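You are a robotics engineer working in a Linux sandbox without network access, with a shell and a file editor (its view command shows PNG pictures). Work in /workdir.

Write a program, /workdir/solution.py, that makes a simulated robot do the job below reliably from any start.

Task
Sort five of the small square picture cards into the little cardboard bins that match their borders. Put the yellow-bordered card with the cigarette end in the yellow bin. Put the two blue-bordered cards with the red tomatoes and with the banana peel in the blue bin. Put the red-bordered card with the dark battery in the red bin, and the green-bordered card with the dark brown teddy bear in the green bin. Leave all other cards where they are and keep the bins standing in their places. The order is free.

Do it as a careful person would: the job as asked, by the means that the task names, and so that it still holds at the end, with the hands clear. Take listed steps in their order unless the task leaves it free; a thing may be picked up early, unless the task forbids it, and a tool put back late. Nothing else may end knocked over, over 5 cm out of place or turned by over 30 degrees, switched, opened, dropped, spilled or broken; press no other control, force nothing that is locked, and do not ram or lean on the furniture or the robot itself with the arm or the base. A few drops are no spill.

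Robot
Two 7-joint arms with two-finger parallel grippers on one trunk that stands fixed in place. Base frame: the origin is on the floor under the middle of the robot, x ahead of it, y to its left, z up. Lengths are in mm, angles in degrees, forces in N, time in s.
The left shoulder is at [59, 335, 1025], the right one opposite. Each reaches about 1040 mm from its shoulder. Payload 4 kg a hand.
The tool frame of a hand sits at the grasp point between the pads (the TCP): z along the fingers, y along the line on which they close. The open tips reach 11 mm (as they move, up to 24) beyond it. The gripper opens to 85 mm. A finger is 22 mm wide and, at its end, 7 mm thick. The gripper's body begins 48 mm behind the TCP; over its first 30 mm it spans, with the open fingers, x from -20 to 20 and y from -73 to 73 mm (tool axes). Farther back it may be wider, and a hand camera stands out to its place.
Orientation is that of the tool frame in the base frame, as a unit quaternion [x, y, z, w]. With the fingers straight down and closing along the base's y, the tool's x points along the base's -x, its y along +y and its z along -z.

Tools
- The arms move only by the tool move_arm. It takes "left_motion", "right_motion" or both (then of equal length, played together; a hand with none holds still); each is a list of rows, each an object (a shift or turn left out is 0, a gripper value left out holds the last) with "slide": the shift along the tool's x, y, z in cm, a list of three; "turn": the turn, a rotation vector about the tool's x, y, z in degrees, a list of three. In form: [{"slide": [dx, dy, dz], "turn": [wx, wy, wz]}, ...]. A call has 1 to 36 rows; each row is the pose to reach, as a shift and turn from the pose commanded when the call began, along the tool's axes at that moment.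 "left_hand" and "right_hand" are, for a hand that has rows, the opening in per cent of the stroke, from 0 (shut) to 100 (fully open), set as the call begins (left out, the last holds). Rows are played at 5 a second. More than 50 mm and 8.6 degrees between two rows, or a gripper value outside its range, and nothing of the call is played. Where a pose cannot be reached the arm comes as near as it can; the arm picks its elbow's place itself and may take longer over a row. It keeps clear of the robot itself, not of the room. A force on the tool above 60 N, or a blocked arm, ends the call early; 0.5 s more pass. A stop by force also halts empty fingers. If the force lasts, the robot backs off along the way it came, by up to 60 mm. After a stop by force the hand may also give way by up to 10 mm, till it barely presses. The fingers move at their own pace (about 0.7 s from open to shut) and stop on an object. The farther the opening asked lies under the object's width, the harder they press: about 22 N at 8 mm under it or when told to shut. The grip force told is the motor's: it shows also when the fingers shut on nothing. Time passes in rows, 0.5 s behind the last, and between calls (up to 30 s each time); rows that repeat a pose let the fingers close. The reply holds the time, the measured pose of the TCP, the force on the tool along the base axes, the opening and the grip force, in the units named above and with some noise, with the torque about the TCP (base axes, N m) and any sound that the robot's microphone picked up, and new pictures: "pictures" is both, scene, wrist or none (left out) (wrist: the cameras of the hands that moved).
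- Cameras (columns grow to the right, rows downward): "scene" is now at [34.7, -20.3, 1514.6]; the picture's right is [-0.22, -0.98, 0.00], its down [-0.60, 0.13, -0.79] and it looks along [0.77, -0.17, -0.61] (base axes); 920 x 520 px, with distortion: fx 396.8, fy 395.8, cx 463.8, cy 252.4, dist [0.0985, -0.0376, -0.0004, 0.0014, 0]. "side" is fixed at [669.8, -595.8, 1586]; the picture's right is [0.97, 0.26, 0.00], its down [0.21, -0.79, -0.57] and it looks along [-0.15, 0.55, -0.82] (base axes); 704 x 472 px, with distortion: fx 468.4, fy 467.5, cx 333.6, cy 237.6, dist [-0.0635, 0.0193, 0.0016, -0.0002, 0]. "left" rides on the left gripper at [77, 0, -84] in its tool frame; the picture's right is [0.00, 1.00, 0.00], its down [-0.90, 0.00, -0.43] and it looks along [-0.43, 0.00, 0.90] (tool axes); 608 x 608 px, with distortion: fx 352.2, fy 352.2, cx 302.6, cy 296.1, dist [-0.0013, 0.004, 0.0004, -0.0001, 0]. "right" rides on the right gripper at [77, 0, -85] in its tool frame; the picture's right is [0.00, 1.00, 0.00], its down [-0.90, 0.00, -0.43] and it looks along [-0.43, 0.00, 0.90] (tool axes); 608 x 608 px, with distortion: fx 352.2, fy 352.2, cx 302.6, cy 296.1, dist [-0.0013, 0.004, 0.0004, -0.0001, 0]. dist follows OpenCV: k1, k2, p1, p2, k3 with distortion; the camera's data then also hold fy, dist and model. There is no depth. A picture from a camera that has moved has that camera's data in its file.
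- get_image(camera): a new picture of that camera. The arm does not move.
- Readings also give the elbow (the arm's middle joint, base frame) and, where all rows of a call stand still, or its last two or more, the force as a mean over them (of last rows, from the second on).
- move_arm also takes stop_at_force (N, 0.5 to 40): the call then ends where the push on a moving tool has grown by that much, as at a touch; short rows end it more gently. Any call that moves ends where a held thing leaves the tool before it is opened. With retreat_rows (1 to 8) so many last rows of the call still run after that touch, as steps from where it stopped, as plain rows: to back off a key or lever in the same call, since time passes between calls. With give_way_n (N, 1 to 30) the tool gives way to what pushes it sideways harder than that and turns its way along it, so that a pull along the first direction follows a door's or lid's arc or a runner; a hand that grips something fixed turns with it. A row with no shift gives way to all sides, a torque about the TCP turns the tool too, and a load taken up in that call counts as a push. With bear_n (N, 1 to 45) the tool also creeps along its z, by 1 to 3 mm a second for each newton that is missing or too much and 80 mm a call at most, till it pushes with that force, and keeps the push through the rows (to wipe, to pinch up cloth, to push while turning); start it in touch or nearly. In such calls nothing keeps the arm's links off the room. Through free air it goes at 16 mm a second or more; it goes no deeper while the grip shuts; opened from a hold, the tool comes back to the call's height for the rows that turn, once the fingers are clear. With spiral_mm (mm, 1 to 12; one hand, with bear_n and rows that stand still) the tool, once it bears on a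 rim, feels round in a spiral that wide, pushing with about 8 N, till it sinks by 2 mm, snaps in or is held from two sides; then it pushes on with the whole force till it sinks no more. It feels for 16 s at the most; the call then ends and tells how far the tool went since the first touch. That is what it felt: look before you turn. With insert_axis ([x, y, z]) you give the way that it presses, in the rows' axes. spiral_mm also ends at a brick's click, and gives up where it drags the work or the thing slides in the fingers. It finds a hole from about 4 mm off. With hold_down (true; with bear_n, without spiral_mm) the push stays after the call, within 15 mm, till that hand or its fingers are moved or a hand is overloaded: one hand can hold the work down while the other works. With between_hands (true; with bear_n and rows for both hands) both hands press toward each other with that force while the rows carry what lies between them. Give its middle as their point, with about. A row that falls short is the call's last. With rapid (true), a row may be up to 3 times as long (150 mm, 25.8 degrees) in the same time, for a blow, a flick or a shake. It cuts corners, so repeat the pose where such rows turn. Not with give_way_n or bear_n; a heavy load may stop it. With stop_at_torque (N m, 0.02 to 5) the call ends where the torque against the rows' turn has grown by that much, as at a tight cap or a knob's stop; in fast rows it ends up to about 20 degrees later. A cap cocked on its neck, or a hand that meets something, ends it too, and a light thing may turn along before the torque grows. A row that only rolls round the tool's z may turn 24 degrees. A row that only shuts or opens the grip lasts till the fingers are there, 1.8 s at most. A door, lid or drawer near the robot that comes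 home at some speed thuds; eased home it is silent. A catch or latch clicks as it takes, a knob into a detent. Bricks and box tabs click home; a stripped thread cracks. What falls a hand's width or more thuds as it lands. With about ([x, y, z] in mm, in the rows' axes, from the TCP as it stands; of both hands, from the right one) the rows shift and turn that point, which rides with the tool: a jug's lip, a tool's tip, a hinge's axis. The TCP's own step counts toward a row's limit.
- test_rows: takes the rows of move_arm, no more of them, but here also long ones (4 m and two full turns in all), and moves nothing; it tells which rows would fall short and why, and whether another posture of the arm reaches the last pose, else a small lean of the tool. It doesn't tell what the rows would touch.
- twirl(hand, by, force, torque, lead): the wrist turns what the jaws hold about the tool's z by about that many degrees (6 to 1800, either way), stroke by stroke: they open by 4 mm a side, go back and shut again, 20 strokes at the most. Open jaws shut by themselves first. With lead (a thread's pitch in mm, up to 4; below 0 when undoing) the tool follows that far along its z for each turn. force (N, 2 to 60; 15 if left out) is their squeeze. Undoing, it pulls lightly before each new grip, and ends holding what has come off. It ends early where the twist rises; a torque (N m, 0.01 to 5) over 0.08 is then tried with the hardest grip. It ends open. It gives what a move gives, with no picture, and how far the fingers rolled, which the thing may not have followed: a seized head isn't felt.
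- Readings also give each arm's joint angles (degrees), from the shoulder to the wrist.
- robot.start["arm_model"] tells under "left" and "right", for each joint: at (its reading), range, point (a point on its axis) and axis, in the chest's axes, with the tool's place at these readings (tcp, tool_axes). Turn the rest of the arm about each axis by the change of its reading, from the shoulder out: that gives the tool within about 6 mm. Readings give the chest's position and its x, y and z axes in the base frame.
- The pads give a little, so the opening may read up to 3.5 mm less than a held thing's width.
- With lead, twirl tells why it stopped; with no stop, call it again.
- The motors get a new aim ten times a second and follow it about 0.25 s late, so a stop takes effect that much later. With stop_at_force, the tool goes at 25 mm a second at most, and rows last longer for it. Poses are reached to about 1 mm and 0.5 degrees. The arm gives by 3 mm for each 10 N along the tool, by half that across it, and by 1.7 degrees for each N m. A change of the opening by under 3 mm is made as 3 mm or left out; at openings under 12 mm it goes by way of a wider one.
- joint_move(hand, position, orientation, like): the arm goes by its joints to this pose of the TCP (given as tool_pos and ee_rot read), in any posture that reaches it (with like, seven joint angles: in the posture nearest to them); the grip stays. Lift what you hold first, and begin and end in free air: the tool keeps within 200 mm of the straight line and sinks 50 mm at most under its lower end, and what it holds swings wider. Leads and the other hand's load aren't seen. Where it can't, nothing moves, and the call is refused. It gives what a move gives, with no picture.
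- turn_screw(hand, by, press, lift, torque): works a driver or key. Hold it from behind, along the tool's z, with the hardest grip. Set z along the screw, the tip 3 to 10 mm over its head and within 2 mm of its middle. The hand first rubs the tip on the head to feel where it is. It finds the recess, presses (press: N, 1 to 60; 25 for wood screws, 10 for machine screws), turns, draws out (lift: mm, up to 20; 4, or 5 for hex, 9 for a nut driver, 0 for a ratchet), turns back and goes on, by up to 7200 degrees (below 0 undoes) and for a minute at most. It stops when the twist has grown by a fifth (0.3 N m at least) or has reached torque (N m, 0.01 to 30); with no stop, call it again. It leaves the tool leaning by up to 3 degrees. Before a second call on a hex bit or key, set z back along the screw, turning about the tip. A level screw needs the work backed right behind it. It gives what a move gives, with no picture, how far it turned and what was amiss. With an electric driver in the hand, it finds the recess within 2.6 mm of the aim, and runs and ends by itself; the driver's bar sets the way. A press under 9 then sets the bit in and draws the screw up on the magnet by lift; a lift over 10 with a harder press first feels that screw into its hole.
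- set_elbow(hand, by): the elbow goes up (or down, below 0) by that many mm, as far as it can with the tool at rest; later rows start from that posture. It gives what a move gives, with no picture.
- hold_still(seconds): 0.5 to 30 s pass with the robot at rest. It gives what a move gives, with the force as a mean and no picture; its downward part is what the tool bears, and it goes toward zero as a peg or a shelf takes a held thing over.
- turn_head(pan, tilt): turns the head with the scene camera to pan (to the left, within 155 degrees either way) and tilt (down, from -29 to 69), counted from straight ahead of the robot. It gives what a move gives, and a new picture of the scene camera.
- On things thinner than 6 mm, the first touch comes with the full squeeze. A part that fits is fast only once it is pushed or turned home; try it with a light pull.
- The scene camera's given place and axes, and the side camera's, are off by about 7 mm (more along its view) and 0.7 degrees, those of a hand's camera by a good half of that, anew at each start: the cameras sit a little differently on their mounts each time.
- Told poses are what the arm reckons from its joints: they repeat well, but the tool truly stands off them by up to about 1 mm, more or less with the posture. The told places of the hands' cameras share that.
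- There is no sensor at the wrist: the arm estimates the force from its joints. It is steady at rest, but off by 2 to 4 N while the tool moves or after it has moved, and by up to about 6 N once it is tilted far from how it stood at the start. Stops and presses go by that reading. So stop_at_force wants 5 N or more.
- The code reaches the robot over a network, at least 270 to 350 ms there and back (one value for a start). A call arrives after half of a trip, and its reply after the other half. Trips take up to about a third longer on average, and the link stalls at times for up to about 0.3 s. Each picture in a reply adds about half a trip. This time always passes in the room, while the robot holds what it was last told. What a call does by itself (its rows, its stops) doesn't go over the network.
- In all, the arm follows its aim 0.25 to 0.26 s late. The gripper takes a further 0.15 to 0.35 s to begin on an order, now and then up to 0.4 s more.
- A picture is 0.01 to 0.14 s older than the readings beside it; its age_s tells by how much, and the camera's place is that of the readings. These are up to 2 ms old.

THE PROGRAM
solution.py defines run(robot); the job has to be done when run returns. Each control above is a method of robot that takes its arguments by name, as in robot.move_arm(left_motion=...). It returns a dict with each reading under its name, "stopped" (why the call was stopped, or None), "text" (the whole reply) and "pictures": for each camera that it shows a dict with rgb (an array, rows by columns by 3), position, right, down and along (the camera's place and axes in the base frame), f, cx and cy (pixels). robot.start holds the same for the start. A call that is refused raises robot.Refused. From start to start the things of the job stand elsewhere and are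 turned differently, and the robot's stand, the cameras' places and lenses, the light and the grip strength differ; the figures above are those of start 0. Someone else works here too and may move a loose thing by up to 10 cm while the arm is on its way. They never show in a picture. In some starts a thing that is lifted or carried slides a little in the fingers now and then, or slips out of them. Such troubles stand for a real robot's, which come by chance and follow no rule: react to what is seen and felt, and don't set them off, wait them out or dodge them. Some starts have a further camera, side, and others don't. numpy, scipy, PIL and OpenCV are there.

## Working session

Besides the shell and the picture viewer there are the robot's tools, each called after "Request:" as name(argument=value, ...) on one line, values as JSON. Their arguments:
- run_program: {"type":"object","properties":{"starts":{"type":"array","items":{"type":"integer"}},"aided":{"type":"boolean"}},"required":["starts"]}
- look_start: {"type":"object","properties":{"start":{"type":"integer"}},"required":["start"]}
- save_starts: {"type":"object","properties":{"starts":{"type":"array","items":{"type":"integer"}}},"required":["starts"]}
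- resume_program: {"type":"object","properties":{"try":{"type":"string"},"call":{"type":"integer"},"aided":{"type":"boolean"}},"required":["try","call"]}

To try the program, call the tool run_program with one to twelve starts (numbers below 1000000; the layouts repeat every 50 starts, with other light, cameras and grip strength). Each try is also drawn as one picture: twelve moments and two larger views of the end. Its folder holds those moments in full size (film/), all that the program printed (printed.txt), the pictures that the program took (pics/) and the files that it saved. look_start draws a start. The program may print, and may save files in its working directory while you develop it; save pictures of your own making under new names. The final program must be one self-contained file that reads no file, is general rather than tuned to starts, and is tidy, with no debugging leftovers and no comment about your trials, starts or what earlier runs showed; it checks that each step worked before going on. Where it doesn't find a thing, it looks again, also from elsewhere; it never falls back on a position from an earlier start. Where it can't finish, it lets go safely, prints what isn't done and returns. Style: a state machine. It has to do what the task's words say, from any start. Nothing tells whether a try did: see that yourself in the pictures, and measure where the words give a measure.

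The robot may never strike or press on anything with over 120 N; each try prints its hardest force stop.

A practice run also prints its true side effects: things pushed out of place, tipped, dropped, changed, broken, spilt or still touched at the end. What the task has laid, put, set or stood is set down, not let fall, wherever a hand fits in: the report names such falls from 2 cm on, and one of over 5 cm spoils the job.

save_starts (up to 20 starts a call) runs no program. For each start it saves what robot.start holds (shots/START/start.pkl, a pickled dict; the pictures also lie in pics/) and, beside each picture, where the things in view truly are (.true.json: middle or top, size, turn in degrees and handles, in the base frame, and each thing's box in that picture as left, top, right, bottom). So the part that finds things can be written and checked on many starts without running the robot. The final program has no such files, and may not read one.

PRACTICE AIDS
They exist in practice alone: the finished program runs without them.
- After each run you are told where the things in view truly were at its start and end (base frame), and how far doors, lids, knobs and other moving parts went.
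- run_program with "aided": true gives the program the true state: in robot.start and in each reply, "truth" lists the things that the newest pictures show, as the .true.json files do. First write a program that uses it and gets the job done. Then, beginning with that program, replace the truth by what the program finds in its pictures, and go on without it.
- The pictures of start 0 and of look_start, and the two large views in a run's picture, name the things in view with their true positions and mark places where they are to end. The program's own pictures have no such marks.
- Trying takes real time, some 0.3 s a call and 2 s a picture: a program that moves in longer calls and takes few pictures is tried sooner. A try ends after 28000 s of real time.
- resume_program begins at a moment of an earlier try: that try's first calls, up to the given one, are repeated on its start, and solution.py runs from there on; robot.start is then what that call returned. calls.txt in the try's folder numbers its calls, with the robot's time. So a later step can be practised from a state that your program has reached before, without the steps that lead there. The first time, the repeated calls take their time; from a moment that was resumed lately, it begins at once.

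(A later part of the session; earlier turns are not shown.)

```bash
cd /workdir && ls && wc -l src/*.py && cat build.sh && cat dev_tail.py && cat src/p1_cards.py
```

```text
__pycache__
ba.py
build.sh
cal.pkl
data.py
dev_tail.py
exlib.py
exp_old.py
fitsk.py
grasps.py
lib.py
mktpl.py
mont.py
mounts.pkl
obs.pkl
pics
rec.py
runs
shots
solution.py
src
start0
summ.py
t10.py
t2.py
t3.py
t4.py
t5.py
t6.py
t7.py
t8.py
t9.py
t_cards.py
tpl.pkl
truth.py
v
  219 src/p1_cards.py
   56 src/p2_calib.py
  155 src/p3_bins.py
  177 src/p4_arm.py
  265 src/p5_plan.py
  378 src/p6_job.py
 1250 total
#!/bin/bash
cd /workdir; cat src/p*.py > solution.py
[ "$1" = dev ] && cat dev_tail.py >> solution.py
python -m py_compile solution.py && wc -l solution.py


import pickle, time, traceback
_run = run
def run(robot):
    L = open('log.txt', 'w'); REC = []; TR = {}
    TN={'tomato':'tomato card','banana peel':'banana peel card','cigarette end':'cigarette end card','battery':'battery card','teddy bear':'teddy card','yellow':'yellow other-waste bin','blue':'blue kitchen waste bin','red':'red hazardous waste bin','green':'green recycling bin'}
    def log(*a): print(*a, file=L); L.flush()
    r1 = lambda v: np.round(np.asarray(v, float), 1).tolist()
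    def note(rep, args):
        tr = rep.get('truth') or []
        if isinstance(tr, dict): tr = tr['things']
        for t in tr:
            o = TR.get(t['name'])
            if o and (np.linalg.norm(np.subtract(o['centre'], t['centre'])) > 1.8 or abs(o.get('tilt', 0) - t.get('tilt', 0)) > 3): log('      TRUTH', t['name'], o['centre'], '->', t['centre'], t.get('yaw'), t.get('tilt'))
            TR[t['name']] = t
        q = {k: v for k, v in rep.items() if k != 'pictures'}
        q['pictures'] = {c: {k: v for k, v in p.items() if k != 'rgb'} for c, p in (rep.get('pictures') or {}).items()}
        q['args'] = args; q['TR'] = dict(TR); q['state'] = G.get('STATE'); REC.append(q)
    G = globals(); note(robot.start, None)
    _send = Arm.send
    def send(self, poses, opening=None, look=False, **o):
        r = _send(self, poses, opening, look, **o); s = self.side; rep = self.reply; g = poses[-1]
        note(rep, dict(side=s, goal=(g.point, g.yaw, g.lean), mount=self.mount))
        log(f'   #{len(REC)-1} t{rep["t"]} {s[0]} n{len(poses)}', r1(g.point), 'yaw', round(np.degrees(g.yaw)), 'lean', r1(np.degrees(g.lean)), 'err', r1(self.pose.point - g.point), r1(np.linalg.norm(self.pose.turn_to(g))), 'op', self.opening, rep[s + '_grip_force'], 'F', r1(np.linalg.norm(rep[s + '_force'])), 'PIC' if look else '', (r or '')[:110])
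        return r
    Arm.send = send
    _step = Job.step
    def step(self, state):
        G['STATE'] = (state.name, self.todo[0] if self.todo else None)
        log(state.name, self.todo[:1]); t = time.process_time(); n = _step(self, state); t = time.process_time() - t
        if state.name == 'SURVEY': log('   table', self.table, 'missing', self.missing)
        if state.name in ('CHOOSE', 'APPROACH') and self.plan and n.name in ('APPROACH', 'ALIGN'): log('   plan', self.plan.key, r1(self.plan.cost), self.plan.card_in_view)
        if t > 1.5: log('   cpu', r1(t))
        return n
    Job.step = step
    def err(k, xy): return r1(xy - TR[TN[k]]['centre'][:2]) if TN[k] in TR else ''
    def wrap(name, f):
        o = G[name]
        def w(*a, **k):
            r = o(*a, **k); f(r, *a); return r
        G[name] = w
    wrap('find_cards', lambda r, *a: log('     cards', [(c.name[:3] + ('~' if getattr(c, 'face_down', 0) else ''), round(c.likeness, 2), err(c.name, c.xy) or r1(c.xy)) for c in r[:6] if c.likeness > .5]))
    wrap('find_backs', lambda r, *a: log('     backs', [(round(c.likeness, 2), r1(c.xy), round(np.degrees(c.yaw)), err(c.name, c.xy)) for c in r]))
    wrap('route', lambda r, *a: len(r) > 1 and log('     route', [r1(p.point[:2]) for p in r]))
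    wrap('rim_agreement', lambda r, *a: G['STATE'][0] == 'LOWER' and log('     rim', np.round(r, 2)))
    wrap('find_bin', lambda r, v, z, c: r and log('     bin', c, r1(r.xy), round(np.degrees(r.yaw)), err(c, r.xy)))
    wrap('measure_hold', lambda r, v, h, n, *a: log('     hold', r1(h.middle), r1(np.degrees(np.arctan2(h.axes[2, 0], h.axes[0, 0]))), '->', r and (r1(r.middle), r1(np.degrees(np.arctan2(r.axes[2, 0], r.axes[0, 0])))), round(getattr(G['measure_hold'], 'score', 0), 2)))
    try: _run(robot)
    except Exception: log(traceback.format_exc()); print(traceback.format_exc()[-600:])
    finally: pickle.dump(REC, open('rec.pkl', 'wb')); print('calls', len(REC) - 1, 't', REC[-1]['t'])
from copy import copy
from dataclasses import dataclass, replace
from enum import Enum, auto
from functools import lru_cache
from itertools import product

import cv2
import numpy as np
from scipy.sparse.csgraph import dijkstra
from scipy.spatial.transform import Rotation

UP = np.array([0.0, 0.0, 1.0])
CARD_HALF = 15.0
CARD_THICKNESS = 2.7

BORDER_RGB = {"blue": (0.27, 0.31, 0.67), "yellow": (0.96, 0.91, 0.50),
              "red": (0.77, 0.19, 0.27), "green": (0.66, 0.84, 0.48)}

# Each card: the colour of its border, and a sketch of its picture as strokes (rgb, x0, y0, x1, y1, radius).
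CARDS = {
    "cigarette end": ("yellow", [((0.87, 0.57, 0.51), -4.0, 8.2, -1.4, 4.2, 2.1),
                                 ((0.23, 0.20, 0.23), 2.3, -3.3, 4.4, -1.8, 1.1)]),
    "tomato": ("blue", [((0.95, 0.35, 0.34), -2.8, 0.3, -0.8, 0.6, 6.6),
                        ((0.95, 0.42, 0.41), 5.0, 0.0, 6.7, 0.4, 5.9)]),
    "banana peel": ("blue", [((0.99, 0.88, 0.40), -0.1, 4.0, -7.8, -5.0, 1.5),
                             ((0.99, 0.88, 0.40), -1.1, 5.2, -0.7, -6.1, 1.5),
                             ((0.99, 0.88, 0.40), -0.4, 2.5, 6.4, -4.9, 1.7),
                             ((0.46, 0.36, 0.22), -1.0, 9.3, -0.6, 7.1, 0.5)]),
    "battery": ("red", [((0.19, 0.35, 0.68), -2.5, 3.6, 6.9, 3.5, 2.6),
                        ((0.19, 0.35, 0.68), -3.2, 0.1, 7.1, 0.1, 2.3),
                        ((0.77, 0.83, 0.93), -4.9, 4.3, -5.5, -0.2, 2.6),
                        ((0.87, 0.94, 1.00), 3.0, 1.9, 3.7, 1.7, 1.3)]),
    "teddy bear": ("green", [((0.31, 0.15, 0.19), -3.9, 3.6, -3.4, 3.8, 5.0),
                             ((0.31, 0.15, 0.19), -5.9, 9.5, -8.1, 0.4, 1.8),
                             ((0.31, 0.15, 0.19), 4.6, 1.8, 7.3, 2.1, 6.3),
                             ((0.31, 0.15, 0.19), 9.0, 0.0, 8.1, -6.3, 2.2),
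                             ((0.63, 0.20, 0.27), 4.3, 1.2, 7.7, 0.6, 2.2)]),
}


def turned(points, yaw):
    """Points (..., 2) turned about the origin by yaw (radians)."""
    c, s = np.cos(yaw), np.sin(yaw)
    return np.asarray(points) @ np.array([[c, s], [-s, c]])


def at_height(xy, z):
    xy = np.asarray(xy, float)
    return np.concatenate([xy, np.broadcast_to(z, xy.shape[:-1])[..., None]], axis=-1)


def square_grid(half, step):
    """Cell centres (n, n, 2) of a square round the origin; x runs along the columns."""
    ticks = np.arange(-half + step / 2, half, step)
    return np.stack(np.meshgrid(ticks, ticks), axis=-1)


class View:
    """A picture with its camera."""

    def __init__(self, picture, position):
        self.rgb = np.asarray(picture["rgb"], np.float32)
        self.position = position
        self.axes = np.array([picture["right"], picture["down"], picture["along"]], float)
        self.focal = np.array([picture["f"], picture.get("fy", picture["f"])], float)
        self.centre = np.array([picture["cx"], picture["cy"]], float)
        self.dist = np.array(picture.get("dist", np.zeros(5)), float)
        self.clear = np.pad(np.ones(np.subtract(self.rgb.shape[:2], 2), np.uint8), 1)

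    def in_frame(self, origin, axes):
        """The same view with its camera given in another frame."""
        view = copy(self)
        view.position, view.axes = (self.position - origin) @ axes, self.axes @ axes
        return view

    def cover(self, corners):
        """Marks the part of the picture that a convex thing with these corners hides."""
        hull = cv2.convexHull(self.project(corners.reshape(-1, 3)).astype(np.int32))
        cv2.fillConvexPoly(self.clear, hull, 0)
        cv2.polylines(self.clear, [hull], True, 0, 7)

    def project(self, points):
        local = (np.asarray(points) - self.position) @ self.axes.T
        flat = np.clip(local[..., :2] / np.maximum(local[..., 2:], 1.0), -1.6, 1.6)
        x, y = flat[..., 0], flat[..., 1]
        k1, k2, p1, p2, k3 = self.dist
        r2 = x * x + y * y
        radial = 1 + r2 * (k1 + r2 * (k2 + r2 * k3))
        bent = np.stack([x * radial + 2 * p1 * x * y + p2 * (r2 + 2 * x * x),
                         y * radial + 2 * p2 * x * y + p1 * (r2 + 2 * y * y)], axis=-1)
        return bent * self.focal + self.centre

    def cast(self, pixels, z):
        """Where the rays through these pixels meet the level z."""
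        flat = (np.reshape(pixels, (-1, 1, 2)) - self.centre) / self.focal
        rays = at_height(cv2.undistortPoints(flat, np.eye(3), self.dist)[:, 0], 1.0) @ self.axes
        return self.position[:2] + rays[:, :2] * (self.position[2] - z) / np.maximum(-rays[:, 2:], 0.2)

    def sample(self, pixels, image=None):
        """The picture (or an image of its size) at an (n, m, 2) array of pixels."""
        image = self.rgb if image is None else image
        return cv2.remap(image, pixels.astype(np.float32), None, cv2.INTER_LINEAR, borderMode=cv2.BORDER_REPLICATE)

    def mm_per_pixel(self, point):
        return float(np.linalg.norm(point - self.position) / self.focal[0])


@dataclass
class Card:
    name: str
    xy: np.ndarray
    yaw: float
    likeness: float
    face_down: bool = False


FACE = square_grid(14.0, 1.0)
FACE_RADIUS = np.abs(FACE).max(axis=-1)


@lru_cache(maxsize=None)
def sketch(name, blur):
    """The card's face on the FACE grid, blurred by so many mm: its colours, and its share in each cell."""
    border, strokes = CARDS[name]
    grid = square_grid(20.0, 0.25)
    image = np.zeros(grid.shape[:2] + (4,), np.float32)
    image[np.abs(grid).max(axis=-1) < CARD_HALF] = BORDER_RGB[border] + (1.0,)
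    image[np.linalg.norm(np.maximum(np.abs(grid) - 9.5, 0), axis=-1) < 3.3] = 1.0
    for rgb, x0, y0, x1, y1, radius in strokes:
        line, offset = np.array([x1 - x0, y1 - y0]), grid - (x0, y0)
        along = np.clip(offset @ line / (line @ line), 0, 1)
        image[np.linalg.norm(offset - along[..., None] * line, axis=-1) < radius, :3] = rgb
    image = cv2.GaussianBlur(image, (0, 0), 4 * blur)[24:-24, 24:-24]
    image = cv2.resize(image, FACE.shape[:2], interpolation=cv2.INTER_AREA)
    return image[..., :3], image[..., 3:]


def whitened(view, pose, z, name, blur):
    """The face seen at pose = (x, y, yaw), freed from the light's colour and from the ground blurred into it."""
    colours, share = sketch(name, blur)
    seen = view.sample(view.project(at_height(pose[:2] + turned(FACE, pose[2]), z)))
    around = view.sample(view.project(at_height(pose[:2] + turned(FACE[None, FACE_RADIUS > 13][:, ::3] * 1.4, pose[2]), z)))
    seen = seen - (1 - share) * around.mean(axis=(0, 1))
    light = (seen * colours).sum(axis=(0, 1)) / (colours * colours).sum(axis=(0, 1))
    return seen / np.maximum(light, 1.0), colours


def correlation(a, b):
    a, b = a - a.mean(), b - b.mean()
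    return float((a * b).sum() / np.sqrt((a * a).sum() * (b * b).sum() + 1e-9))


def likeness(view, pose, z, name, blur):
    """How well both the picture and the border agree with the sketch (1 at best)."""
    seen, colours = whitened(view, pose, z, name, blur)
    return min(correlation(seen[part], colours[part]) for part in (FACE_RADIUS < 11, FACE_RADIUS > 9))


def card_outlines(view, z, centre, half, most):
    """Poses of the strongest pale squares with a darker frame, within half of centre."""
    step = 1.25
    ground = centre + square_grid(half + 22, step)
    pale = view.sample(view.project(at_height(ground, z))).min(axis=-1)
    level = cv2.blur(pale, (27, 27)) + 8
    yaws = np.radians(np.arange(0, 90, 7.5))
    responses = []
    for yaw in yaws:
        radius = np.abs(turned(square_grid(20.5 * step, step), -yaw)).max(axis=-1)
        inner, frame = np.exp(-(radius - 11) ** 2), np.exp(-(radius - 15) ** 2 / 3)
        responses.append(cv2.filter2D(pale, -1, (inner / inner.sum() - frame / frame.sum()).astype(np.float32)))
    best = np.max(responses, axis=0) / level
    rows, columns = np.nonzero((best == cv2.dilate(best, np.ones((13, 13), np.uint8))) & (best > 0.1))
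    order = np.argsort(-best[rows, columns])[:most]
    return [np.append(ground[r, c], yaws[np.argmax([each[r, c] for each in responses])])
            for r, c in zip(rows[order], columns[order])]


def find_cards(view, z, centre, half, most=100):
    """The wanted cards whose faces lie on the level z within half of centre, best first."""
    cards = []
    for outline in card_outlines(view, z, centre, half, most):
        blur = max(0.25, round(3.2 * view.mm_per_pixel(at_height(outline[:2], z))) / 4)
        trials = [(name, outline + (0, 0, quarter * np.pi / 2)) for name in CARDS for quarter in range(4)]
        scores = [likeness(view, pose, z, name, blur) for name, pose in trials]
        if max(scores) < 0.45:
            continue
        name, pose = trials[int(np.argmax(scores))]
        pose = refine(lambda p: np.subtract(*whitened(view, p, z, name, blur)).ravel(), pose, (0.4, 0.4, 0.03), 0.15)
        cards.append(Card(name, pose[:2], pose[2], likeness(view, pose, z, name, blur)))
    return sorted(cards, key=lambda card: -card.likeness)


def find_backs(view, z, centre, half, name):
    """A list of at most one card that lies face down within half of centre: a square that is white to its edges."""
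    step = 0.8
    ground = centre + square_grid(half + 22, step)
    pixels = view.project(at_height(ground, z))
    rgb = view.sample(pixels)
    white = (rgb.min(axis=-1) > 0.72 * rgb.max(axis=-1)) * view.sample(pixels, view.clear)
    white = cv2.morphologyEx(white, cv2.MORPH_CLOSE, np.ones((5, 5), np.uint8)).astype(np.float32)
    backs = []
    for yaw in np.radians(np.arange(0, 90, 2)):
        radius = np.abs(turned(square_grid(33.5 * step, step), -yaw)).max(axis=-1)
        edge, beyond = (radius > 12.5) & (radius < CARD_HALF), (radius > CARD_HALF) & (radius < 18)
        edge, beyond = (cv2.filter2D(white, -1, np.float32(part / part.sum())) for part in (edge, beyond))
        _, score, _, (column, row) = cv2.minMaxLoc(edge - 0.3 * beyond)
        backs.append(Card(name, ground[row, column], yaw, score, face_down=True))
    return [max(backs, key=lambda back: back.likeness)]


def refine(residuals, start, steps, tolerance, rounds=5):
    """Gauss-Newton with central differences; residuals far beyond tolerance count little."""
    x = np.array(start, float)
    for _ in range(rounds):
        r = residuals(x)
        slopes = np.column_stack([(residuals(x + d) - residuals(x - d)) / 2 for d in np.diag(steps)])
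        weight = 1 / np.sqrt(1 + (r / tolerance) ** 2)
        x -= np.clip(np.linalg.lstsq(slopes * weight[:, None], r * weight, rcond=1e-4)[0], -8, 8) * steps
    return x
```

```bash
cd /workdir && cat src/p2_calib.py src/p3_bins.py
```

```text
def tip_reach(opening):
    """How far the finger tips stand beyond the TCP at this opening; the fingers swing on an arc."""
    return np.sqrt(57.5 ** 2 - (opening / 2 - 5.7) ** 2) - 33.2


def pad_edges(opening):
    """The edges of both pads that the hand's camera sees: their ends (n, 2, 3) in the tool frame."""
    edges = np.array([[(11, 7.2, -4), (11, 7.2, -35)], [(11, 1.2, -4), (11, 1.2, -35)],
                      [(11, 1.8, -37.2), (11, 6.6, -37.2)], [(10.5, 0.5, -0.7), (10.5, 6.6, -0.7)],
                      [(8, 0, 0), (-8, 0, 0)], [(-11, 0, -4), (-11, 0, -35)]])
    edges = edges + (0, opening / 2, tip_reach(opening))
    return np.concatenate([edges, edges * (1, -1, 1)])


def camera_mount(view, rgbs, told_mount, opening):
    """The hand camera's true place in the tool frame: the one that lays the pads' edges on those in the pictures.

    The view has the tool's axes, and the camera at its origin."""
    edges = pad_edges(opening)
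    points = edges[:, :1] + np.linspace(0, 1, 8)[:, None] * (edges[:, 1:] - edges[:, :1])
    run = np.diff(view.project(edges - told_mount), axis=1)[:, 0]
    normals = turned(run / np.linalg.norm(run, axis=1, keepdims=True), np.pi / 2)
    grey = np.log(np.mean(rgbs, axis=(0, 3)) + 20)
    mount = told_mount
    for step, count, blur in ((1.0, 14, 2.5), (0.2, 8, 1.0)):
        down, across = np.gradient(cv2.GaussianBlur(grey, (0, 0), blur))
        ticks = step * np.arange(-count, count + 1)
        trials = mount + np.stack(np.meshgrid(ticks, ticks, ticks), axis=-1).reshape(-1, 3)
        score = np.zeros(len(trials))
        for edge, normal in zip(points, normals):
            slope = (across * normal[0] + down * normal[1]).astype(np.float32)
            score += np.sqrt(np.abs(view.sample(view.project(edge - trials[:, None]), slope).mean(axis=1)))
        mount = trials[np.argmax(score)]
    return mount


def levels(pairs):
    """The three levels on which the two views of each pair agree best, the best first."""
    def agreement(z, step):
        total = 0.0
        for pair in pairs:
            ground = at_height(np.mean([view.position[:2] for view in pair], axis=0) + square_grid(270, step), z)
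            pixels = [view.project(ground) for view in pair]
            shared = np.logical_and(*[view.sample(at, view.clear) for view, at in zip(pair, pixels)])
            greys = [view.sample(at).mean(axis=-1) for view, at in zip(pair, pixels)]
            details = [np.tanh((cv2.blur(grey, (3, 3)) - cv2.blur(grey, (9, 9))) / 6)[shared] for grey in greys]
            total += correlation(*details) if shared.mean() > 0.1 else 0.0
        return total

    scores = {z: agreement(z, 4.0) for z in np.arange(550.0, 950.0, 8.0)}
    for _ in range(3):
        rough = max(scores, key=scores.get)
        yield max(rough + np.arange(-8.0, 8.1, 1.0), key=lambda z: agreement(z, 1.5))
        scores = {z: score for z, score in scores.items() if abs(z - rough) > 25}


@lru_cache(maxsize=None)
def gripper_parts(opening):
    """The hand as tapered boxes (n, 2, 2, 2, 3) in the tool frame: pads, finger links, palm, body and camera."""
    gap, tip = opening / 2, tip_reach(opening)
    finger = [[(-11, 11, gap, gap + 7.5, tip), (-11, 11, gap, gap + 7.5, tip - 37.5)],
              [(-7.5, 7.5, gap + 7.5, gap + 14, tip - 6.5), (-7.5, 7.5, gap + 7.5, gap + 14.5, tip - 40)],
              [(-7.5, 7.5, gap + 7.5, gap + 14.5, tip - 40), (-7.5, 7.5, gap + 7.5, gap + 27, tip - 45)],
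              [(-13, 13, gap + 3, gap + 12, tip - 39), (-15, 15, gap, gap + 12, tip - 58)],
              [(-17, 17, gap, gap + 12, tip - 58), (-20, 20, 7, 20, -80)],
              [(-13, 13, gap + 21, gap + 31, tip - 45), (-16, 16, gap / 2 + 35, gap / 2 + 58, tip - 94)]]
    mirrored = [[(x0, x1, -y1, -y0, z) for x0, x1, y0, y1, z in part] for part in finger]
    body = [[(-16, 16, -20, 20, -48), (-20, 20, -45, 45, -100)],
            [(-38, 38, -38, 38, -100), (-40, 92, -46, 46, -135)],
            [(-56, -32, -20, 20, -80), (-56, -32, -20, 20, -120)],
            [(62, 100, -16, 16, -76), (62, 112, -16, 16, -115)]]
    return np.array([[[[(x, y, z) for x in (x0, x1)] for y in (y0, y1)] for x0, x1, y0, y1, z in part]
                     for part in finger + mirrored + body], float)


def box_edges(box, spacing):
    """Points along the twelve edges of a box given by its corners (2, 2, 2, 3)."""
    ends = np.concatenate([np.moveaxis(box, axis, 2).reshape(4, 2, 3) for axis in range(3)])
    points = [np.linspace(a, b, int(np.linalg.norm(b - a) / spacing) + 2) for a, b in ends]
    return np.unique(np.concatenate(points).round(2), axis=0)


@lru_cache(maxsize=None)
def gripper_points(opening):
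    """Points on the hand's edges in the tool frame, closest together near the finger tips."""
    return np.concatenate([box_edges(part, 4 if part[..., 2].max() > -30 else 12) for part in gripper_parts(opening)])


BIN_HEIGHT = 50.0
BIN_HALF_LENGTH = 45.2
BIN_HALF_WIDTHS = (27.6, 18.4)
BIN_BULGE = 3.3


def rim_outline():
    """Points on the inner edge of a bin's rim with their outward normals; the bin narrows toward its +y."""
    wide, narrow = BIN_HALF_WIDTHS
    t = np.linspace(-0.92, 0.92, 16)
    side = np.column_stack([(wide + narrow - (wide - narrow) * t) / 2 + BIN_BULGE * (1 - t * t), BIN_HALF_LENGTH * t])
    outward = turned(np.gradient(side, axis=0), -np.pi / 2)
    across = np.linspace(-0.8, 0.8, 8)
    points = [side, side * (-1, 1), at_height(narrow * across[:, None], BIN_HALF_LENGTH),
              at_height(wide * across[:, None], -BIN_HALF_LENGTH)]
    normals = np.concatenate([outward, outward * (-1, 1), np.tile((0, 1), (8, 1)), np.tile((0, -1), (8, 1))])
    return np.concatenate(points), normals / np.linalg.norm(normals, axis=1, keepdims=True)


RIM, RIM_NORMALS = rim_outline()


@dataclass
class Bin:
    xy: np.ndarray
    yaw: float

    def walls(self):
        """The four walls as outward normals (4, 2) and distances from the bin's middle."""
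        wide, narrow = BIN_HALF_WIDTHS
        slant = np.arctan2(wide - narrow, 2 * BIN_HALF_LENGTH)
        normals = [(np.cos(slant), np.sin(slant)), (-np.cos(slant), np.sin(slant)), (0, 1), (0, -1)]
        side = (wide + narrow) / 2 * np.cos(slant)
        return turned(normals, self.yaw), np.array([side, side, BIN_HALF_LENGTH, BIN_HALF_LENGTH])


def lining(rgb, colour):
    """Where pixels have the deep colour of that bin's inside."""
    r, g, b = np.moveaxis(rgb, -1, 0)
    if colour == "yellow":
        return (r > 40) & (g > 0.45 * r) & (g < 1.1 * r) & (b < 0.45 * r)
    if colour == "red":
        return (r > 35) & (g < 0.4 * r) & (b < 0.45 * r)
    if colour == "green":
        return (g > 20) & (r < 0.85 * g) & (b < 0.7 * g)
    return (b > 15) & (r < 0.7 * b) & (g < 0.58 * b)


def rim_edge(view, place, z, colour):
    """For each point of the rim: how far outward of it the lining ends, whether it does, and whether it's in view."""
    offsets = np.arange(-8, 5.1, 0.5)
    across = RIM[:, None] + offsets[:, None] * RIM_NORMALS[:, None]
    pixels = view.project(at_height(place.xy + turned(across, place.yaw), z))
    rgb = view.sample(pixels)
    pale = np.sqrt(rgb.min(axis=-1) + 10)
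    rise = pale[:, 10:] - pale[:, 6:-4]
    step, points = rise.argmax(axis=1), np.arange(len(RIM))
    visible = view.sample(pixels, view.clear)[:, 8:20].all(axis=1)
    found = visible & (rise[points, step] > 0.9) & lining(rgb[points, step + 2], colour)
    return offsets[step + 8], found, visible


def rim_agreement(view, place, z, colour):
    """The share of the rim that is in view, and the share of that which lies where place says."""
    shift, found, visible = rim_edge(view, place, z, colour)
    return visible.mean(), (found & (np.abs(shift) < 2.6)).sum() / max(visible.sum(), 1)


def fit_rim(view, place, z, colour):
    """The bin's place moved so that its rim lies on the edge seen."""
    for tolerance in (2.0, 1.0, 1.0):
        shift, found, _ = rim_edge(view, place, z, colour)
        leverage = RIM[:, 0] * RIM_NORMALS[:, 1] - RIM[:, 1] * RIM_NORMALS[:, 0]
        slopes = np.column_stack([turned(RIM_NORMALS, place.yaw), leverage])
        weighted = slopes.T * found / (1 + (shift / tolerance) ** 2)
        change = np.linalg.solve(weighted @ slopes + np.diag([0.3, 0.3, 100]), weighted @ shift)
        place = Bin(place.xy + change[:2], place.yaw + change[2])
    return place


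def search_rim(view, centre, z, colour):
    """The place within 40 mm of centre at which most of the rim has lining inside it and a pale line on it."""
    step, reach = 1.5, 27
    ground = centre + square_grid(70.5 * step, step)
    pixels = view.project(at_height(ground, z))
    rgb = view.sample(pixels)
    pale, inside = np.sqrt(rgb.min(axis=-1) + 10), lining(rgb, colour) * view.sample(pixels, view.clear)

    @lru_cache(maxsize=None)
    def edges(dx, dy):
        behind = np.roll([pale, inside], (dy, dx), axis=(1, 2))
        return behind[1] * np.clip((pale - behind[0]) / 3, 0, 1)

    best, place = -1.0, None
    for yaw in np.radians(np.arange(0, 360, 4)):
        cells = np.round(turned(RIM, yaw) / step).astype(int) + len(ground) // 2
        inward = np.round(2 * turned(RIM_NORMALS, yaw)).astype(int)
        votes = sum(edges(*way)[y - reach:y + reach + 1, x - reach:x + reach + 1]
                    for (x, y), way in zip(cells.tolist(), inward.tolist()))
        if votes.max() > best:
            row, column = np.unravel_index(votes.argmax(), votes.shape)
            best, place = votes.max(), Bin(centre + step * (np.array([column, row]) - reach), yaw)
    return place


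def find_bin(view, z, colour):
    """The bin of that colour with its rim on the level z, if most of it is in view."""
    patch = (lining(cv2.blur(view.rgb, (3, 3)), colour) * view.clear).astype(np.uint8)
    patch = cv2.morphologyEx(patch, cv2.MORPH_OPEN, np.ones((3, 3), np.uint8))
    outlines = cv2.findContours(patch, cv2.RETR_EXTERNAL, cv2.CHAIN_APPROX_SIMPLE)[0]
    best, result = 0.0, None
    for outline in sorted(outlines, key=cv2.contourArea)[-3:]:
        shape = cv2.moments(view.cast(cv2.convexHull(outline), z).astype(np.float32))
        if not 1200 < shape["m00"] < 12000:
            continue
        centre = np.array([shape["m10"], shape["m01"]]) / shape["m00"]
        place = fit_rim(view, search_rim(view, centre, z, colour), z, colour)
        visible, agreeing = rim_agreement(view, place, z, colour)
        if agreeing > 0.8 and visible * agreeing > max(best, 0.62):
            best, result = visible * agreeing, place
    return result
```

```bash
cd /workdir && cat src/p4_arm.py src/p5_plan.py
```

```text
ROW_SECONDS = 0.2
ROW_DEGREES = 7.0
MOST_ROWS = 36
TOUCH_FORCE = 6.0
MOST_SWING = np.radians(130)


def tool_axes(yaw, lean):
    """The tool's axes as columns: fingers down, camera side toward yaw, then fingers swung toward lean (radians)."""
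    c, s = np.cos(yaw), np.sin(yaw)
    return Rotation.from_rotvec([lean[1], -lean[0], 0]).as_matrix() @ np.array([[c, s, 0], [s, -c, 0], [0, 0, -1]])


def heading(yaw):
    return np.array([np.cos(yaw), np.sin(yaw)])


def wrapped(angle, period=2 * np.pi):
    return (angle + period / 2) % period - period / 2


class Pose:
    """A pose of the TCP."""

    def __init__(self, point, yaw, lean):
        self.point, self.yaw, self.lean = np.asarray(point, float), yaw, np.asarray(lean, float)
        self.axes = tool_axes(yaw, self.lean)

    def shifted(self, by):
        return Pose(self.point + by, self.yaw, self.lean)

    def toward(self, other, share):
        return Pose(self.point + share * (other.point - self.point), self.yaw + share * (other.yaw - self.yaw),
                    self.lean + share * (other.lean - self.lean))

    def to_base(self, points):
        return self.point + points @ self.axes.T

    def turn_to(self, other):
        """The rotation vector to the other pose, in degrees about this one's axes."""
        return Rotation.from_matrix(self.axes.T @ other.axes).as_rotvec(degrees=True)


class Interrupted(Exception):
    """A move through free air didn't get to its end."""


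class Arm:
    """One arm with its hand and its camera."""

    def __init__(self, robot, side):
        self.robot, self.side, self.reply = robot, side, robot.start
        self.sign = 1 if side == "left" else -1
        model = robot.start["arm_model"][side]
        joints = np.array(model["point"])
        chest = np.array(robot.start["chest axes"])
        self.shoulder = robot.start["chest position"] + np.append(joints[0, :2], joints[1, 2]) @ chest
        self.span = np.linalg.norm(joints[3] - joints[1]) + np.linalg.norm(joints[5] - joints[3])
        self.hand_length = np.linalg.norm(model["tcp"] - joints[5])
        self.mount = (robot.start["pictures"][side]["position"] - self.pose.point) @ self.pose.axes
        self.aim = self.pose

    @property
    def pose(self):
        axes = Rotation.from_quat(self.reply[f"{self.side}_ee_rot"]).as_matrix()
        sideways = np.linalg.norm(axes[:2, 2])
        lean = axes[:2, 2] * np.arctan2(sideways, -axes[2, 2]) / max(sideways, 1e-9)
        twist = tool_axes(0.0, lean).T @ axes
        middle = -0.3 * self.sign  # the wrist's range is centred a little toward the robot's middle
        yaw = middle + wrapped(np.arctan2(-twist[1, 0], twist[0, 0]) - middle)
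        return Pose(self.reply[f"{self.side}_tool_pos"], yaw, lean)

    @property
    def opening(self):
        return self.reply[f"{self.side}_opening"]

    @property
    def holds_something(self):
        return self.opening > 2 * CARD_HALF - 3 and self.reply[f"{self.side}_grip_force"] > 2.5

    def bearing(self, point):
        return np.arctan2(point[1] - self.shoulder[1], point[0] - self.shoulder[0])

    def square_yaws(self, point, yaw):
        """The yaws square to this one that the hand can take at the point, the easiest first."""
        bearing = self.bearing(point)
        swings = sorted(wrapped(yaw - bearing + np.arange(4) * np.pi / 2), key=abs)
        return [bearing + swing for swing in swings if abs(swing) < MOST_SWING]

    def slack(self, points, axes):
        """How many mm of the arm's length are left over with the TCP at these points."""
        return self.span - np.linalg.norm(points - self.hand_length * axes[:, 2] - self.shoulder, axis=-1)

    def within_reach(self, pose):
        """The pose, leant outward as far as the arm's length demands."""
        outward = np.radians(0.2) * heading(self.bearing(pose.point))
        while self.slack(pose.point, pose.axes) < 3 and np.linalg.norm(pose.lean) < np.radians(65):
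            pose = Pose(pose.point, pose.yaw, pose.lean + outward)
        return pose

    def viewpoint(self, target, height):
        """A pose that has the camera so high over the target, and as straight above it as the arm can."""
        bearing = self.bearing(target)
        for lean in np.radians(np.arange(14, 56, 2)):
            pose = Pose(np.zeros(3), bearing, lean * heading(bearing))
            slant = np.tan(max(0.0, lean - np.radians(18)))
            pose = pose.shifted(target + height * np.append(-slant * heading(bearing), 1) - pose.axes @ self.mount)
            if self.slack(pose.point, pose.axes) > 10:
                break
        return pose

    def send(self, poses, opening=None, look=False, **options):
        """One call that plays these poses; tells whether it was stopped."""
        start = self.aim
        rows = [{"slide": ((pose.point - start.point) @ start.axes / 10).tolist(), "turn": start.turn_to(pose).tolist()}
                for pose in poses]
        options[f"{self.side}_motion"] = rows
        if opening is not None:
            options[f"{self.side}_hand"] = min(100.0, opening / 0.85)
        if look:
            options["pictures"] = "wrist"
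        self.reply = self.robot.move_arm(**options)
        arrived = np.linalg.norm(self.pose.point - poses[-1].point) < 5 and np.linalg.norm(self.pose.turn_to(poses[-1])) < 2
        self.aim = self.pose.toward(poses[-1], 0.5 if arrived and not self.reply["stopped"] else 0.0)
        return self.reply["stopped"]

    def steps(self, goals, speed):
        """A pose for each row of the way through the goals, easing into and out of each leg."""
        poses, start = [], self.aim
        for goal in map(self.within_reach, goals):
            rows = max(np.linalg.norm(goal.point - start.point) / (speed * ROW_SECONDS),
                       np.degrees(abs(goal.yaw - start.yaw) + np.linalg.norm(goal.lean - start.lean)) / ROW_DEGREES)
            shares = np.cumsum([0.5] + [1.0] * int(rows) + [0.5])
            poses += [self.within_reach(start.toward(goal, share / shares[-1])) for share in shares]
            start = goal
        return poses

    def move(self, *goals, speed=200.0, opening=None, look=False):
        """Through free air; gives the view from the last goal if asked to look."""
        poses = self.steps(goals, speed)
        for first in range(0, len(poses), MOST_ROWS):
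            stopped = self.send(poses[first:first + MOST_ROWS], opening, look and first + MOST_ROWS >= len(poses))
            if stopped:
                raise Interrupted(stopped)
            opening = None
        if np.linalg.norm(self.pose.point - poses[-1].point) > 12:
            raise Interrupted(f"the {self.side} hand fell short of its goal")
        return self.view() if look else None

    def feel(self, *goals, speed, look=False):
        """Moves until the hand touches something; tells whether it did."""
        poses = self.steps(goals, speed)[:MOST_ROWS]
        return bool(self.send(poses, look=look, stop_at_force=TOUCH_FORCE))

    def set_fingers(self, opening):
        self.send([self.aim] * 5, opening)

    def park(self):
        self.move(Pose(self.shoulder + (420, self.sign * 170, 50), 0.0, (0.0, 0.0)))

    def calibrate(self, views):
        """Finds the camera's true place from these views, the last of them just taken, and corrects them."""
        lens, told = views[-1].in_frame(views[-1].position, self.pose.axes), self.mount
        self.mount = camera_mount(lens, [view.rgb for view in views], told, self.opening)
        for view in views:
            view.position = view.position + (lens.axes @ (self.mount - told)) @ view.axes

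    def view(self):
        """The hand camera's newest picture, with what the hand hides marked."""
        pose = self.pose
        view = View(self.reply["pictures"][self.side], pose.to_base(self.mount))
        for part in gripper_parts(round(self.opening)):
            if part[..., 2].max() > -60:
                view.cover(pose.to_base(part))
        return view


APPROACH_OPENING = 39
GRIP_OPENING = 25
RELEASE_OPENING = 35
GRASP_LEANS = (-30, -20, -10, 0, 10, 13, 16, 20, 25, 30, 35, 40, 45, 50, 55, 60)  # a slight lean wedges the card
GRASP_SHIFTS = np.array([(along, across) for along in (0, -4, 4, -8, 8) for across in (0, -2, 2)])
ALIGN_HEIGHT = 14.0
BIN_FLOOR = 1.5
CORNERS = np.array([(1, 1), (1, -1), (-1, -1), (-1, 1)], float)
WALL_MARGINS = np.array([6.0, 4.5, 3.2, 2.0])
WALL_MARGIN_COSTS = np.array([0.0, 1.0, 3.0, 8.0])


def gaps_to_bin(points, place, top, inside=False):
    """How far points (..., 3) are from a bin's walls, which they should be outside of (or inside); below 0 if not."""
    normals, distances = place.walls()
    outward = (points[..., :2] - place.xy) @ normals.T - distances
    beside = -outward.max(axis=-1) if inside else (outward - (BIN_BULGE, BIN_BULGE, 0, 0)).max(axis=-1) - 1
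    return np.maximum(beside, points[..., 2] - top)


def lies_in(xy, place):
    return bool(gaps_to_bin(at_height(xy, 0.0), place, BIN_HEIGHT, inside=True) > 0)


def gaps_to_card(points, card, top):
    beside = np.abs(turned(points[..., :2] - card.xy, -card.yaw)).max(axis=-1) - CARD_HALF
    return np.maximum(beside, 5 * (points[..., 2] - top))


@dataclass
class Hold:
    """How a card sits in the fingers: its middle and its axes in the tool frame."""
    middle: np.ndarray
    axes: np.ndarray

    def corners(self):
        return self.middle + CARD_HALF * CORNERS @ self.axes[:, :2].T


@dataclass
class Grasp:
    arm: Arm
    pose: Pose
    key: tuple
    card_in_view: bool
    cost: float


class Releases:
    """The ways in which a hand can go down into a bin, each as deep as the fingers stay clear of the walls."""

    def __init__(self, arm, place, table):
        self.arm, self.place, self.table = arm, place, table
        self.normals, distances = place.walls()
        self.spots = turned([(x, y) for x in np.arange(-12, 12.1, 1.5) for y in np.arange(-24, 24.1, 3)], place.yaw)
        self.room = distances - (self.spots @ self.normals.T)[:, None] - WALL_MARGINS[:, None]
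        self.tips = np.array([0, 0, tip_reach(2 * CARD_HALF)])
        self.turns = list(self.orientations())
        self.axes = np.array([tool_axes(yaw, lean) for yaw, lean in self.turns]).reshape(-1, 3, 3)
        self.heights = np.array([self.lowest(axes) for axes in self.axes]).reshape((-1,) + self.room.shape[:2])
        bearing = arm.bearing(place.xy)
        self.turn_costs = np.array([abs(yaw - bearing) + 3 * np.linalg.norm(lean) for yaw, lean in self.turns])

    def orientations(self):
        """Yaws round the bin's own, each with the least leans that reach it."""
        bearing = self.arm.bearing(self.place.xy)
        middle = at_height(self.place.xy, self.table + 10)
        leans = set()
        for way in bearing + np.radians(np.arange(-60, 61, 12)):
            for degrees in np.arange(0, 56, 1.5):
                axes = tool_axes(0.0, np.radians(degrees) * heading(way))
                if self.arm.slack(middle - axes @ self.tips, axes) > 4:
                    near = [degrees + more for more in (-1.5, 0, 1.5, 4) if degrees + more >= 0]
                    leans.update(tuple(np.radians(each) * heading(way)) for each in near)
                    break
        for skew in np.radians([0, -8, 8, -18, 18, -30, 30, -45, 45, -65, 65, 90]):
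            for half_turn in (0, np.pi):
                swing = wrapped(self.place.yaw + skew + half_turn - bearing)
                if abs(swing) < MOST_SWING:
                    yield from ((bearing + swing, np.array(lean)) for lean in sorted(leans))

    def lowest(self, axes):
        """The least height of the tips over the table, for each spot and margin; infinite where out of reach."""
        points = (gripper_points(RELEASE_OPENING) - self.tips) @ axes.T
        free = np.full(self.room.shape[:2], np.inf)
        for wall, normal in enumerate(self.normals):
            outward = points[:, :2] @ normal
            order = np.argsort(outward)
            lowest_beyond = np.append(np.minimum.accumulate(points[order[::-1], 2])[::-1], np.inf)
            free = np.minimum(free, lowest_beyond[np.searchsorted(outward[order], self.room[..., wall])])
        heights = np.maximum(BIN_HEIGHT + WALL_MARGINS / 2 - free, 2 * CARD_THICKNESS + 2 - points[:, 2].min())
        tips = at_height(np.repeat((self.place.xy + self.spots)[:, None], len(WALL_MARGINS), 1), self.table + heights)
        return np.where(self.arm.slack(tips - axes @ self.tips, axes) > 4, heights, np.inf)

    def best(self, hold, near_yaw=None):
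        """The cost and the pose of the best way to let go of a card held like that; the pose is None if there's none."""
        if not self.turns:
            return np.inf, None
        corners = (hold.corners() - self.tips) @ self.axes.transpose(0, 2, 1)
        needed = (corners[..., :2] @ self.normals.T).max(axis=1)
        fits = (needed[:, None, None] < self.room).all(axis=-1)
        heights = np.maximum(self.heights, (2 * CARD_THICKNESS + 2 - corners[..., 2].min(axis=1))[:, None, None])
        falls = heights + corners[..., 2].mean(axis=1)[:, None, None] - BIN_FLOOR - CARD_THICKNESS / 2
        costs = 0.4 * falls + 1.5 * np.maximum(falls - 15, 0) + WALL_MARGIN_COSTS + self.turn_costs[:, None, None]
        costs = np.where(fits & (falls < 42), costs + 0.02 * np.linalg.norm(self.spots, axis=1)[:, None], np.inf)
        if near_yaw is not None:
            costs += 5 * np.abs([yaw - near_yaw for yaw, _ in self.turns])[:, None, None]
        turn, spot, margin = np.unravel_index(costs.argmin(), costs.shape)
        if np.isinf(costs.min()):
            return np.inf, None
        tips = at_height(self.place.xy + self.spots[spot], self.table + heights[turn, spot, margin])
        return costs.min(), Pose(tips - self.axes[turn] @ self.tips, *self.turns[turn])


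def hold_from(pose, xy, table):
    """The hold that fingers closing at this pose get on a card lying at xy."""
    middle = (at_height(xy, table + CARD_THICKNESS / 2) - pose.point) @ pose.axes * (1, 0, 1)
    normal, across = UP @ pose.axes, np.array([0.0, -1.0, 0.0])
    return Hold(middle, np.column_stack([np.cross(across, normal), across, normal]))


def measure_hold(view, hold, name):
    """The hold as a view in the tool frame shows it: the card may have slid along the pads, or tilted."""
    def detail(image):
        unshaded = image / (cv2.GaussianBlur(image.mean(axis=-1), (0, 0), 2.5)[..., None] + 0.01)
        return unshaded - cv2.GaussianBlur(unshaded, (0, 0), 4)

    faces = [detail(np.rot90(sketch(name, 0.5)[0], quarter).copy()) for quarter in range(4)]
    best, result = 0.7, hold
    for tilt in np.radians(np.arange(-60, 61, 6)):
        axes = hold.axes @ Rotation.from_rotvec([0, tilt, 0]).as_matrix()
        for slide in np.arange(-14, 14.1, 0.5):
            middle = hold.middle + slide * axes[:, 0]
            seen = detail(view.sample(view.project(middle + at_height(FACE, CARD_THICKNESS / 2) @ axes.T)))
            score = max(correlation(seen, face) for face in faces)
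            if score > best:
                best, result = score, Hold(middle, axes)
    measure_hold.score = best
    return result


def clearance(points, others, bins, table):
    """How far each set of points (..., n, 3) keeps from the bins, and how far from the other cards."""
    middle, far = points.reshape(-1, 3).mean(axis=0)[:2], np.full(points.shape[:-1], 99.0)
    to_bins = [gaps_to_bin(points, place, table + BIN_HEIGHT) for place in bins if np.linalg.norm(place.xy - middle) < 200]
    to_cards = [gaps_to_card(points, card, table + CARD_THICKNESS) for card in others if np.linalg.norm(card.xy - middle) < 120]
    return np.min(to_bins + [far], axis=(0, -1)), np.min(to_cards + [far], axis=(0, -1))


def tightness(gap):
    """The cost of passing something by no more than this gap."""
    return 0.4 * np.maximum(0.0, 8 - gap) ** 2


def card_corners(card, z):
    return at_height(card.xy + turned(CARD_HALF * CORNERS, card.yaw), z)


def grasps(arm, card, others, bins, table):
    """The poses at which this hand stands on the table with a finger on each side of the card.

    The hand leans only about the line on which it closes, so that both tips stay on the table."""
    bearing = arm.bearing(card.xy)
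    corners = card_corners(card, table)
    for yaw, degrees in product(arm.square_yaws(card.xy, card.yaw), GRASP_LEANS):
        pose = Pose(np.zeros(3), yaw, np.radians(degrees) * heading(yaw))
        pinch = pose.axes @ (-11 * degrees / (abs(degrees) + 7), 0, tip_reach(2 * CARD_HALF))
        hand = pose.to_base(gripper_points(APPROACH_OPENING))
        hand = hand[hand[:, 2] < hand[:, 2].min() + BIN_HEIGHT + 12]
        points = at_height(card.xy - pinch[:2] + turned(GRASP_SHIFTS, yaw), table - hand[:, 2].min())
        sights = np.linspace(corners, (points + pose.axes @ arm.mount + ALIGN_HEIGHT * UP)[:, None], 30, axis=1)
        in_view = clearance(sights.reshape(len(points), -1, 3), [], bins, table)[0] > 0
        to_bins, to_cards = clearance(points[:, None] + hand, others, bins, table)
        costs = (tightness(np.minimum(to_bins, to_cards)) + 0.003 * degrees ** 2 + abs(yaw - bearing)
                 + 0.06 * GRASP_SHIFTS[:, 0] ** 2 + np.abs(GRASP_SHIFTS[:, 1]) + 4 * ~in_view)
        for k in np.flatnonzero((arm.slack(points, pose.axes) > 8) & (to_bins > 2) & (to_cards > 0)):
            key = (arm.side, round(np.degrees(yaw) / 30), degrees, int(GRASP_SHIFTS[k, 0]))
            yield Grasp(arm, pose.shifted(points[k]), key, in_view[k], costs[k])


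def plan_grasp(arms, card, goal, failed, others, bins, table):
    """The grasp that serves best both to pick the card up and to lay it in the goal bin, or None."""
    options = [grasp for arm in arms for grasp in grasps(arm, card, others, bins, table)]
    for grasp in options:
        grasp.cost += sum(3 * (key[:2] == grasp.key[:2]) + 3 * (key[:3] == grasp.key[:3]) for key in failed)
    releases, release_costs = {}, {}
    best, best_cost = None, 150.0
    for grasp in sorted(options, key=lambda option: option.cost):
        if grasp.cost >= best_cost:
            break
        side, _, degrees, along = grasp.key
        if side not in releases:
            releases[side] = Releases(grasp.arm, goal, table)
        if (side, degrees, along) not in release_costs:
            release_costs[side, degrees, along] = releases[side].best(hold_from(grasp.pose, card.xy, table))[0]
        cost = grasp.cost + release_costs[side, degrees, along]
        if cost < best_cost:
            best, best_cost = grasp, cost
    return best


@dataclass
class Drag:
    arm: Arm
    pose: Pose
    stroke: np.ndarray


def rests(arm, card, z):
    """The poses at which shut fingers rest on a card's face on the level z, the plainest first."""
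    bearing = arm.bearing(card.xy)
    spots = at_height(card.xy + turned(8 * np.vstack([(0, 0), CORNERS]), card.yaw), z)
    for spot, swing, way in product(spots, np.radians([0, -20, 20, -45, 45, -80, 80]), np.radians([0, -25, 25, -50, 50])):
        for lean in np.radians(np.arange(0, 56)):
            pose = Pose(np.zeros(3), bearing + swing, lean * heading(bearing + way))
            tips = pose.to_base(gripper_parts(0).reshape(-1, 3))
            pose = pose.shifted(spot - tips[tips[:, 2] < tips[:, 2].min() + 0.1].mean(axis=0))
            if arm.slack(pose.point, pose.axes) > 6:
                yield pose
                break


def plan_drag(arms, card, others, bins, table):
    """The drag along the table after which a hemmed-in card is easiest to grasp, or None."""
    def rest_cost(arm, pose, strokes):
        hands = np.array([arm.within_reach(pose.shifted(stroke)).to_base(gripper_points(0)) for stroke in strokes])
        gap = clearance(hands, [], bins, table)[0].min()
        return tightness(gap) + 3 * np.linalg.norm(pose.lean) if gap > 1 else np.inf

    starts = [(arm, pose) for arm in arms for pose in rests(arm, card, table + CARD_THICKNESS)]
    starts = sorted(starts, key=lambda start: rest_cost(*start, np.zeros((1, 3))))[:5]
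    best, best_cost = None, np.inf
    for way, length in product(np.radians(np.arange(0, 360, 20)), (25, 45, 70)):
        strokes = at_height(np.linspace((0, 0), length * heading(way), 6), 0.0)
        gaps = np.minimum(*clearance(card_corners(card, table) + strokes[:, None], others, bins, table))
        if gaps.min() < min(gaps[0] - 0.5, 3):
            continue
        after = replace(card, xy=card.xy + strokes[-1, :2])
        ease = min((grasp.cost for arm in arms for grasp in grasps(arm, after, others, bins, table)), default=np.inf)
        for arm, pose in starts:
            cost = ease + 0.1 * length + rest_cost(arm, pose, strokes)
            if cost < best_cost:
                best, best_cost = Drag(arm, pose, strokes[-1]), cost
    return best


def route(start, end, others, bins, x_range):
    """Poses that lead from start to end round the bins and cards rather than over them, in case the card slips."""
    ring = np.array([heading(angle) for angle in np.radians(np.arange(0, 360, 30))]) * (68, 88)
    nodes = np.concatenate([place.xy + turned(ring, place.yaw) for place in bins])
    nodes[:, 0] = np.clip(nodes[:, 0], min(x_range[0], end.point[0]), x_range[1])
    nodes = np.vstack([start.point[:2], end.point[:2], nodes])
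    lengths = np.linalg.norm(nodes[:, None] - nodes, axis=-1)
    tracks = at_height(np.linspace(nodes[:, None], nodes[None], 60), 0.0)
    hazard = sum(12 * np.clip(1 - gaps_to_bin(tracks, place, BIN_HEIGHT) / 26, 0, 1) ** 2 for place in bins)
    hazard += sum((gaps_to_card(tracks, card, CARD_THICKNESS) < CARD_HALF) for card in others)
    towards = dijkstra(lengths * (1 + hazard.mean(axis=0)) + 30, indices=1, return_predecessors=True)[1]
    path = [0]
    while path[-1] != 1:
        path.append(towards[path[-1]])
    gone = np.cumsum(lengths[path[:-1], path[1:]] + 1)
    poses = [start.toward(end, share) for share in gone / gone[-1]]
    return [Pose(at_height(xy, pose.point[2]), pose.yaw, pose.lean) for xy, pose in zip(nodes[path[1:]], poses)]
```

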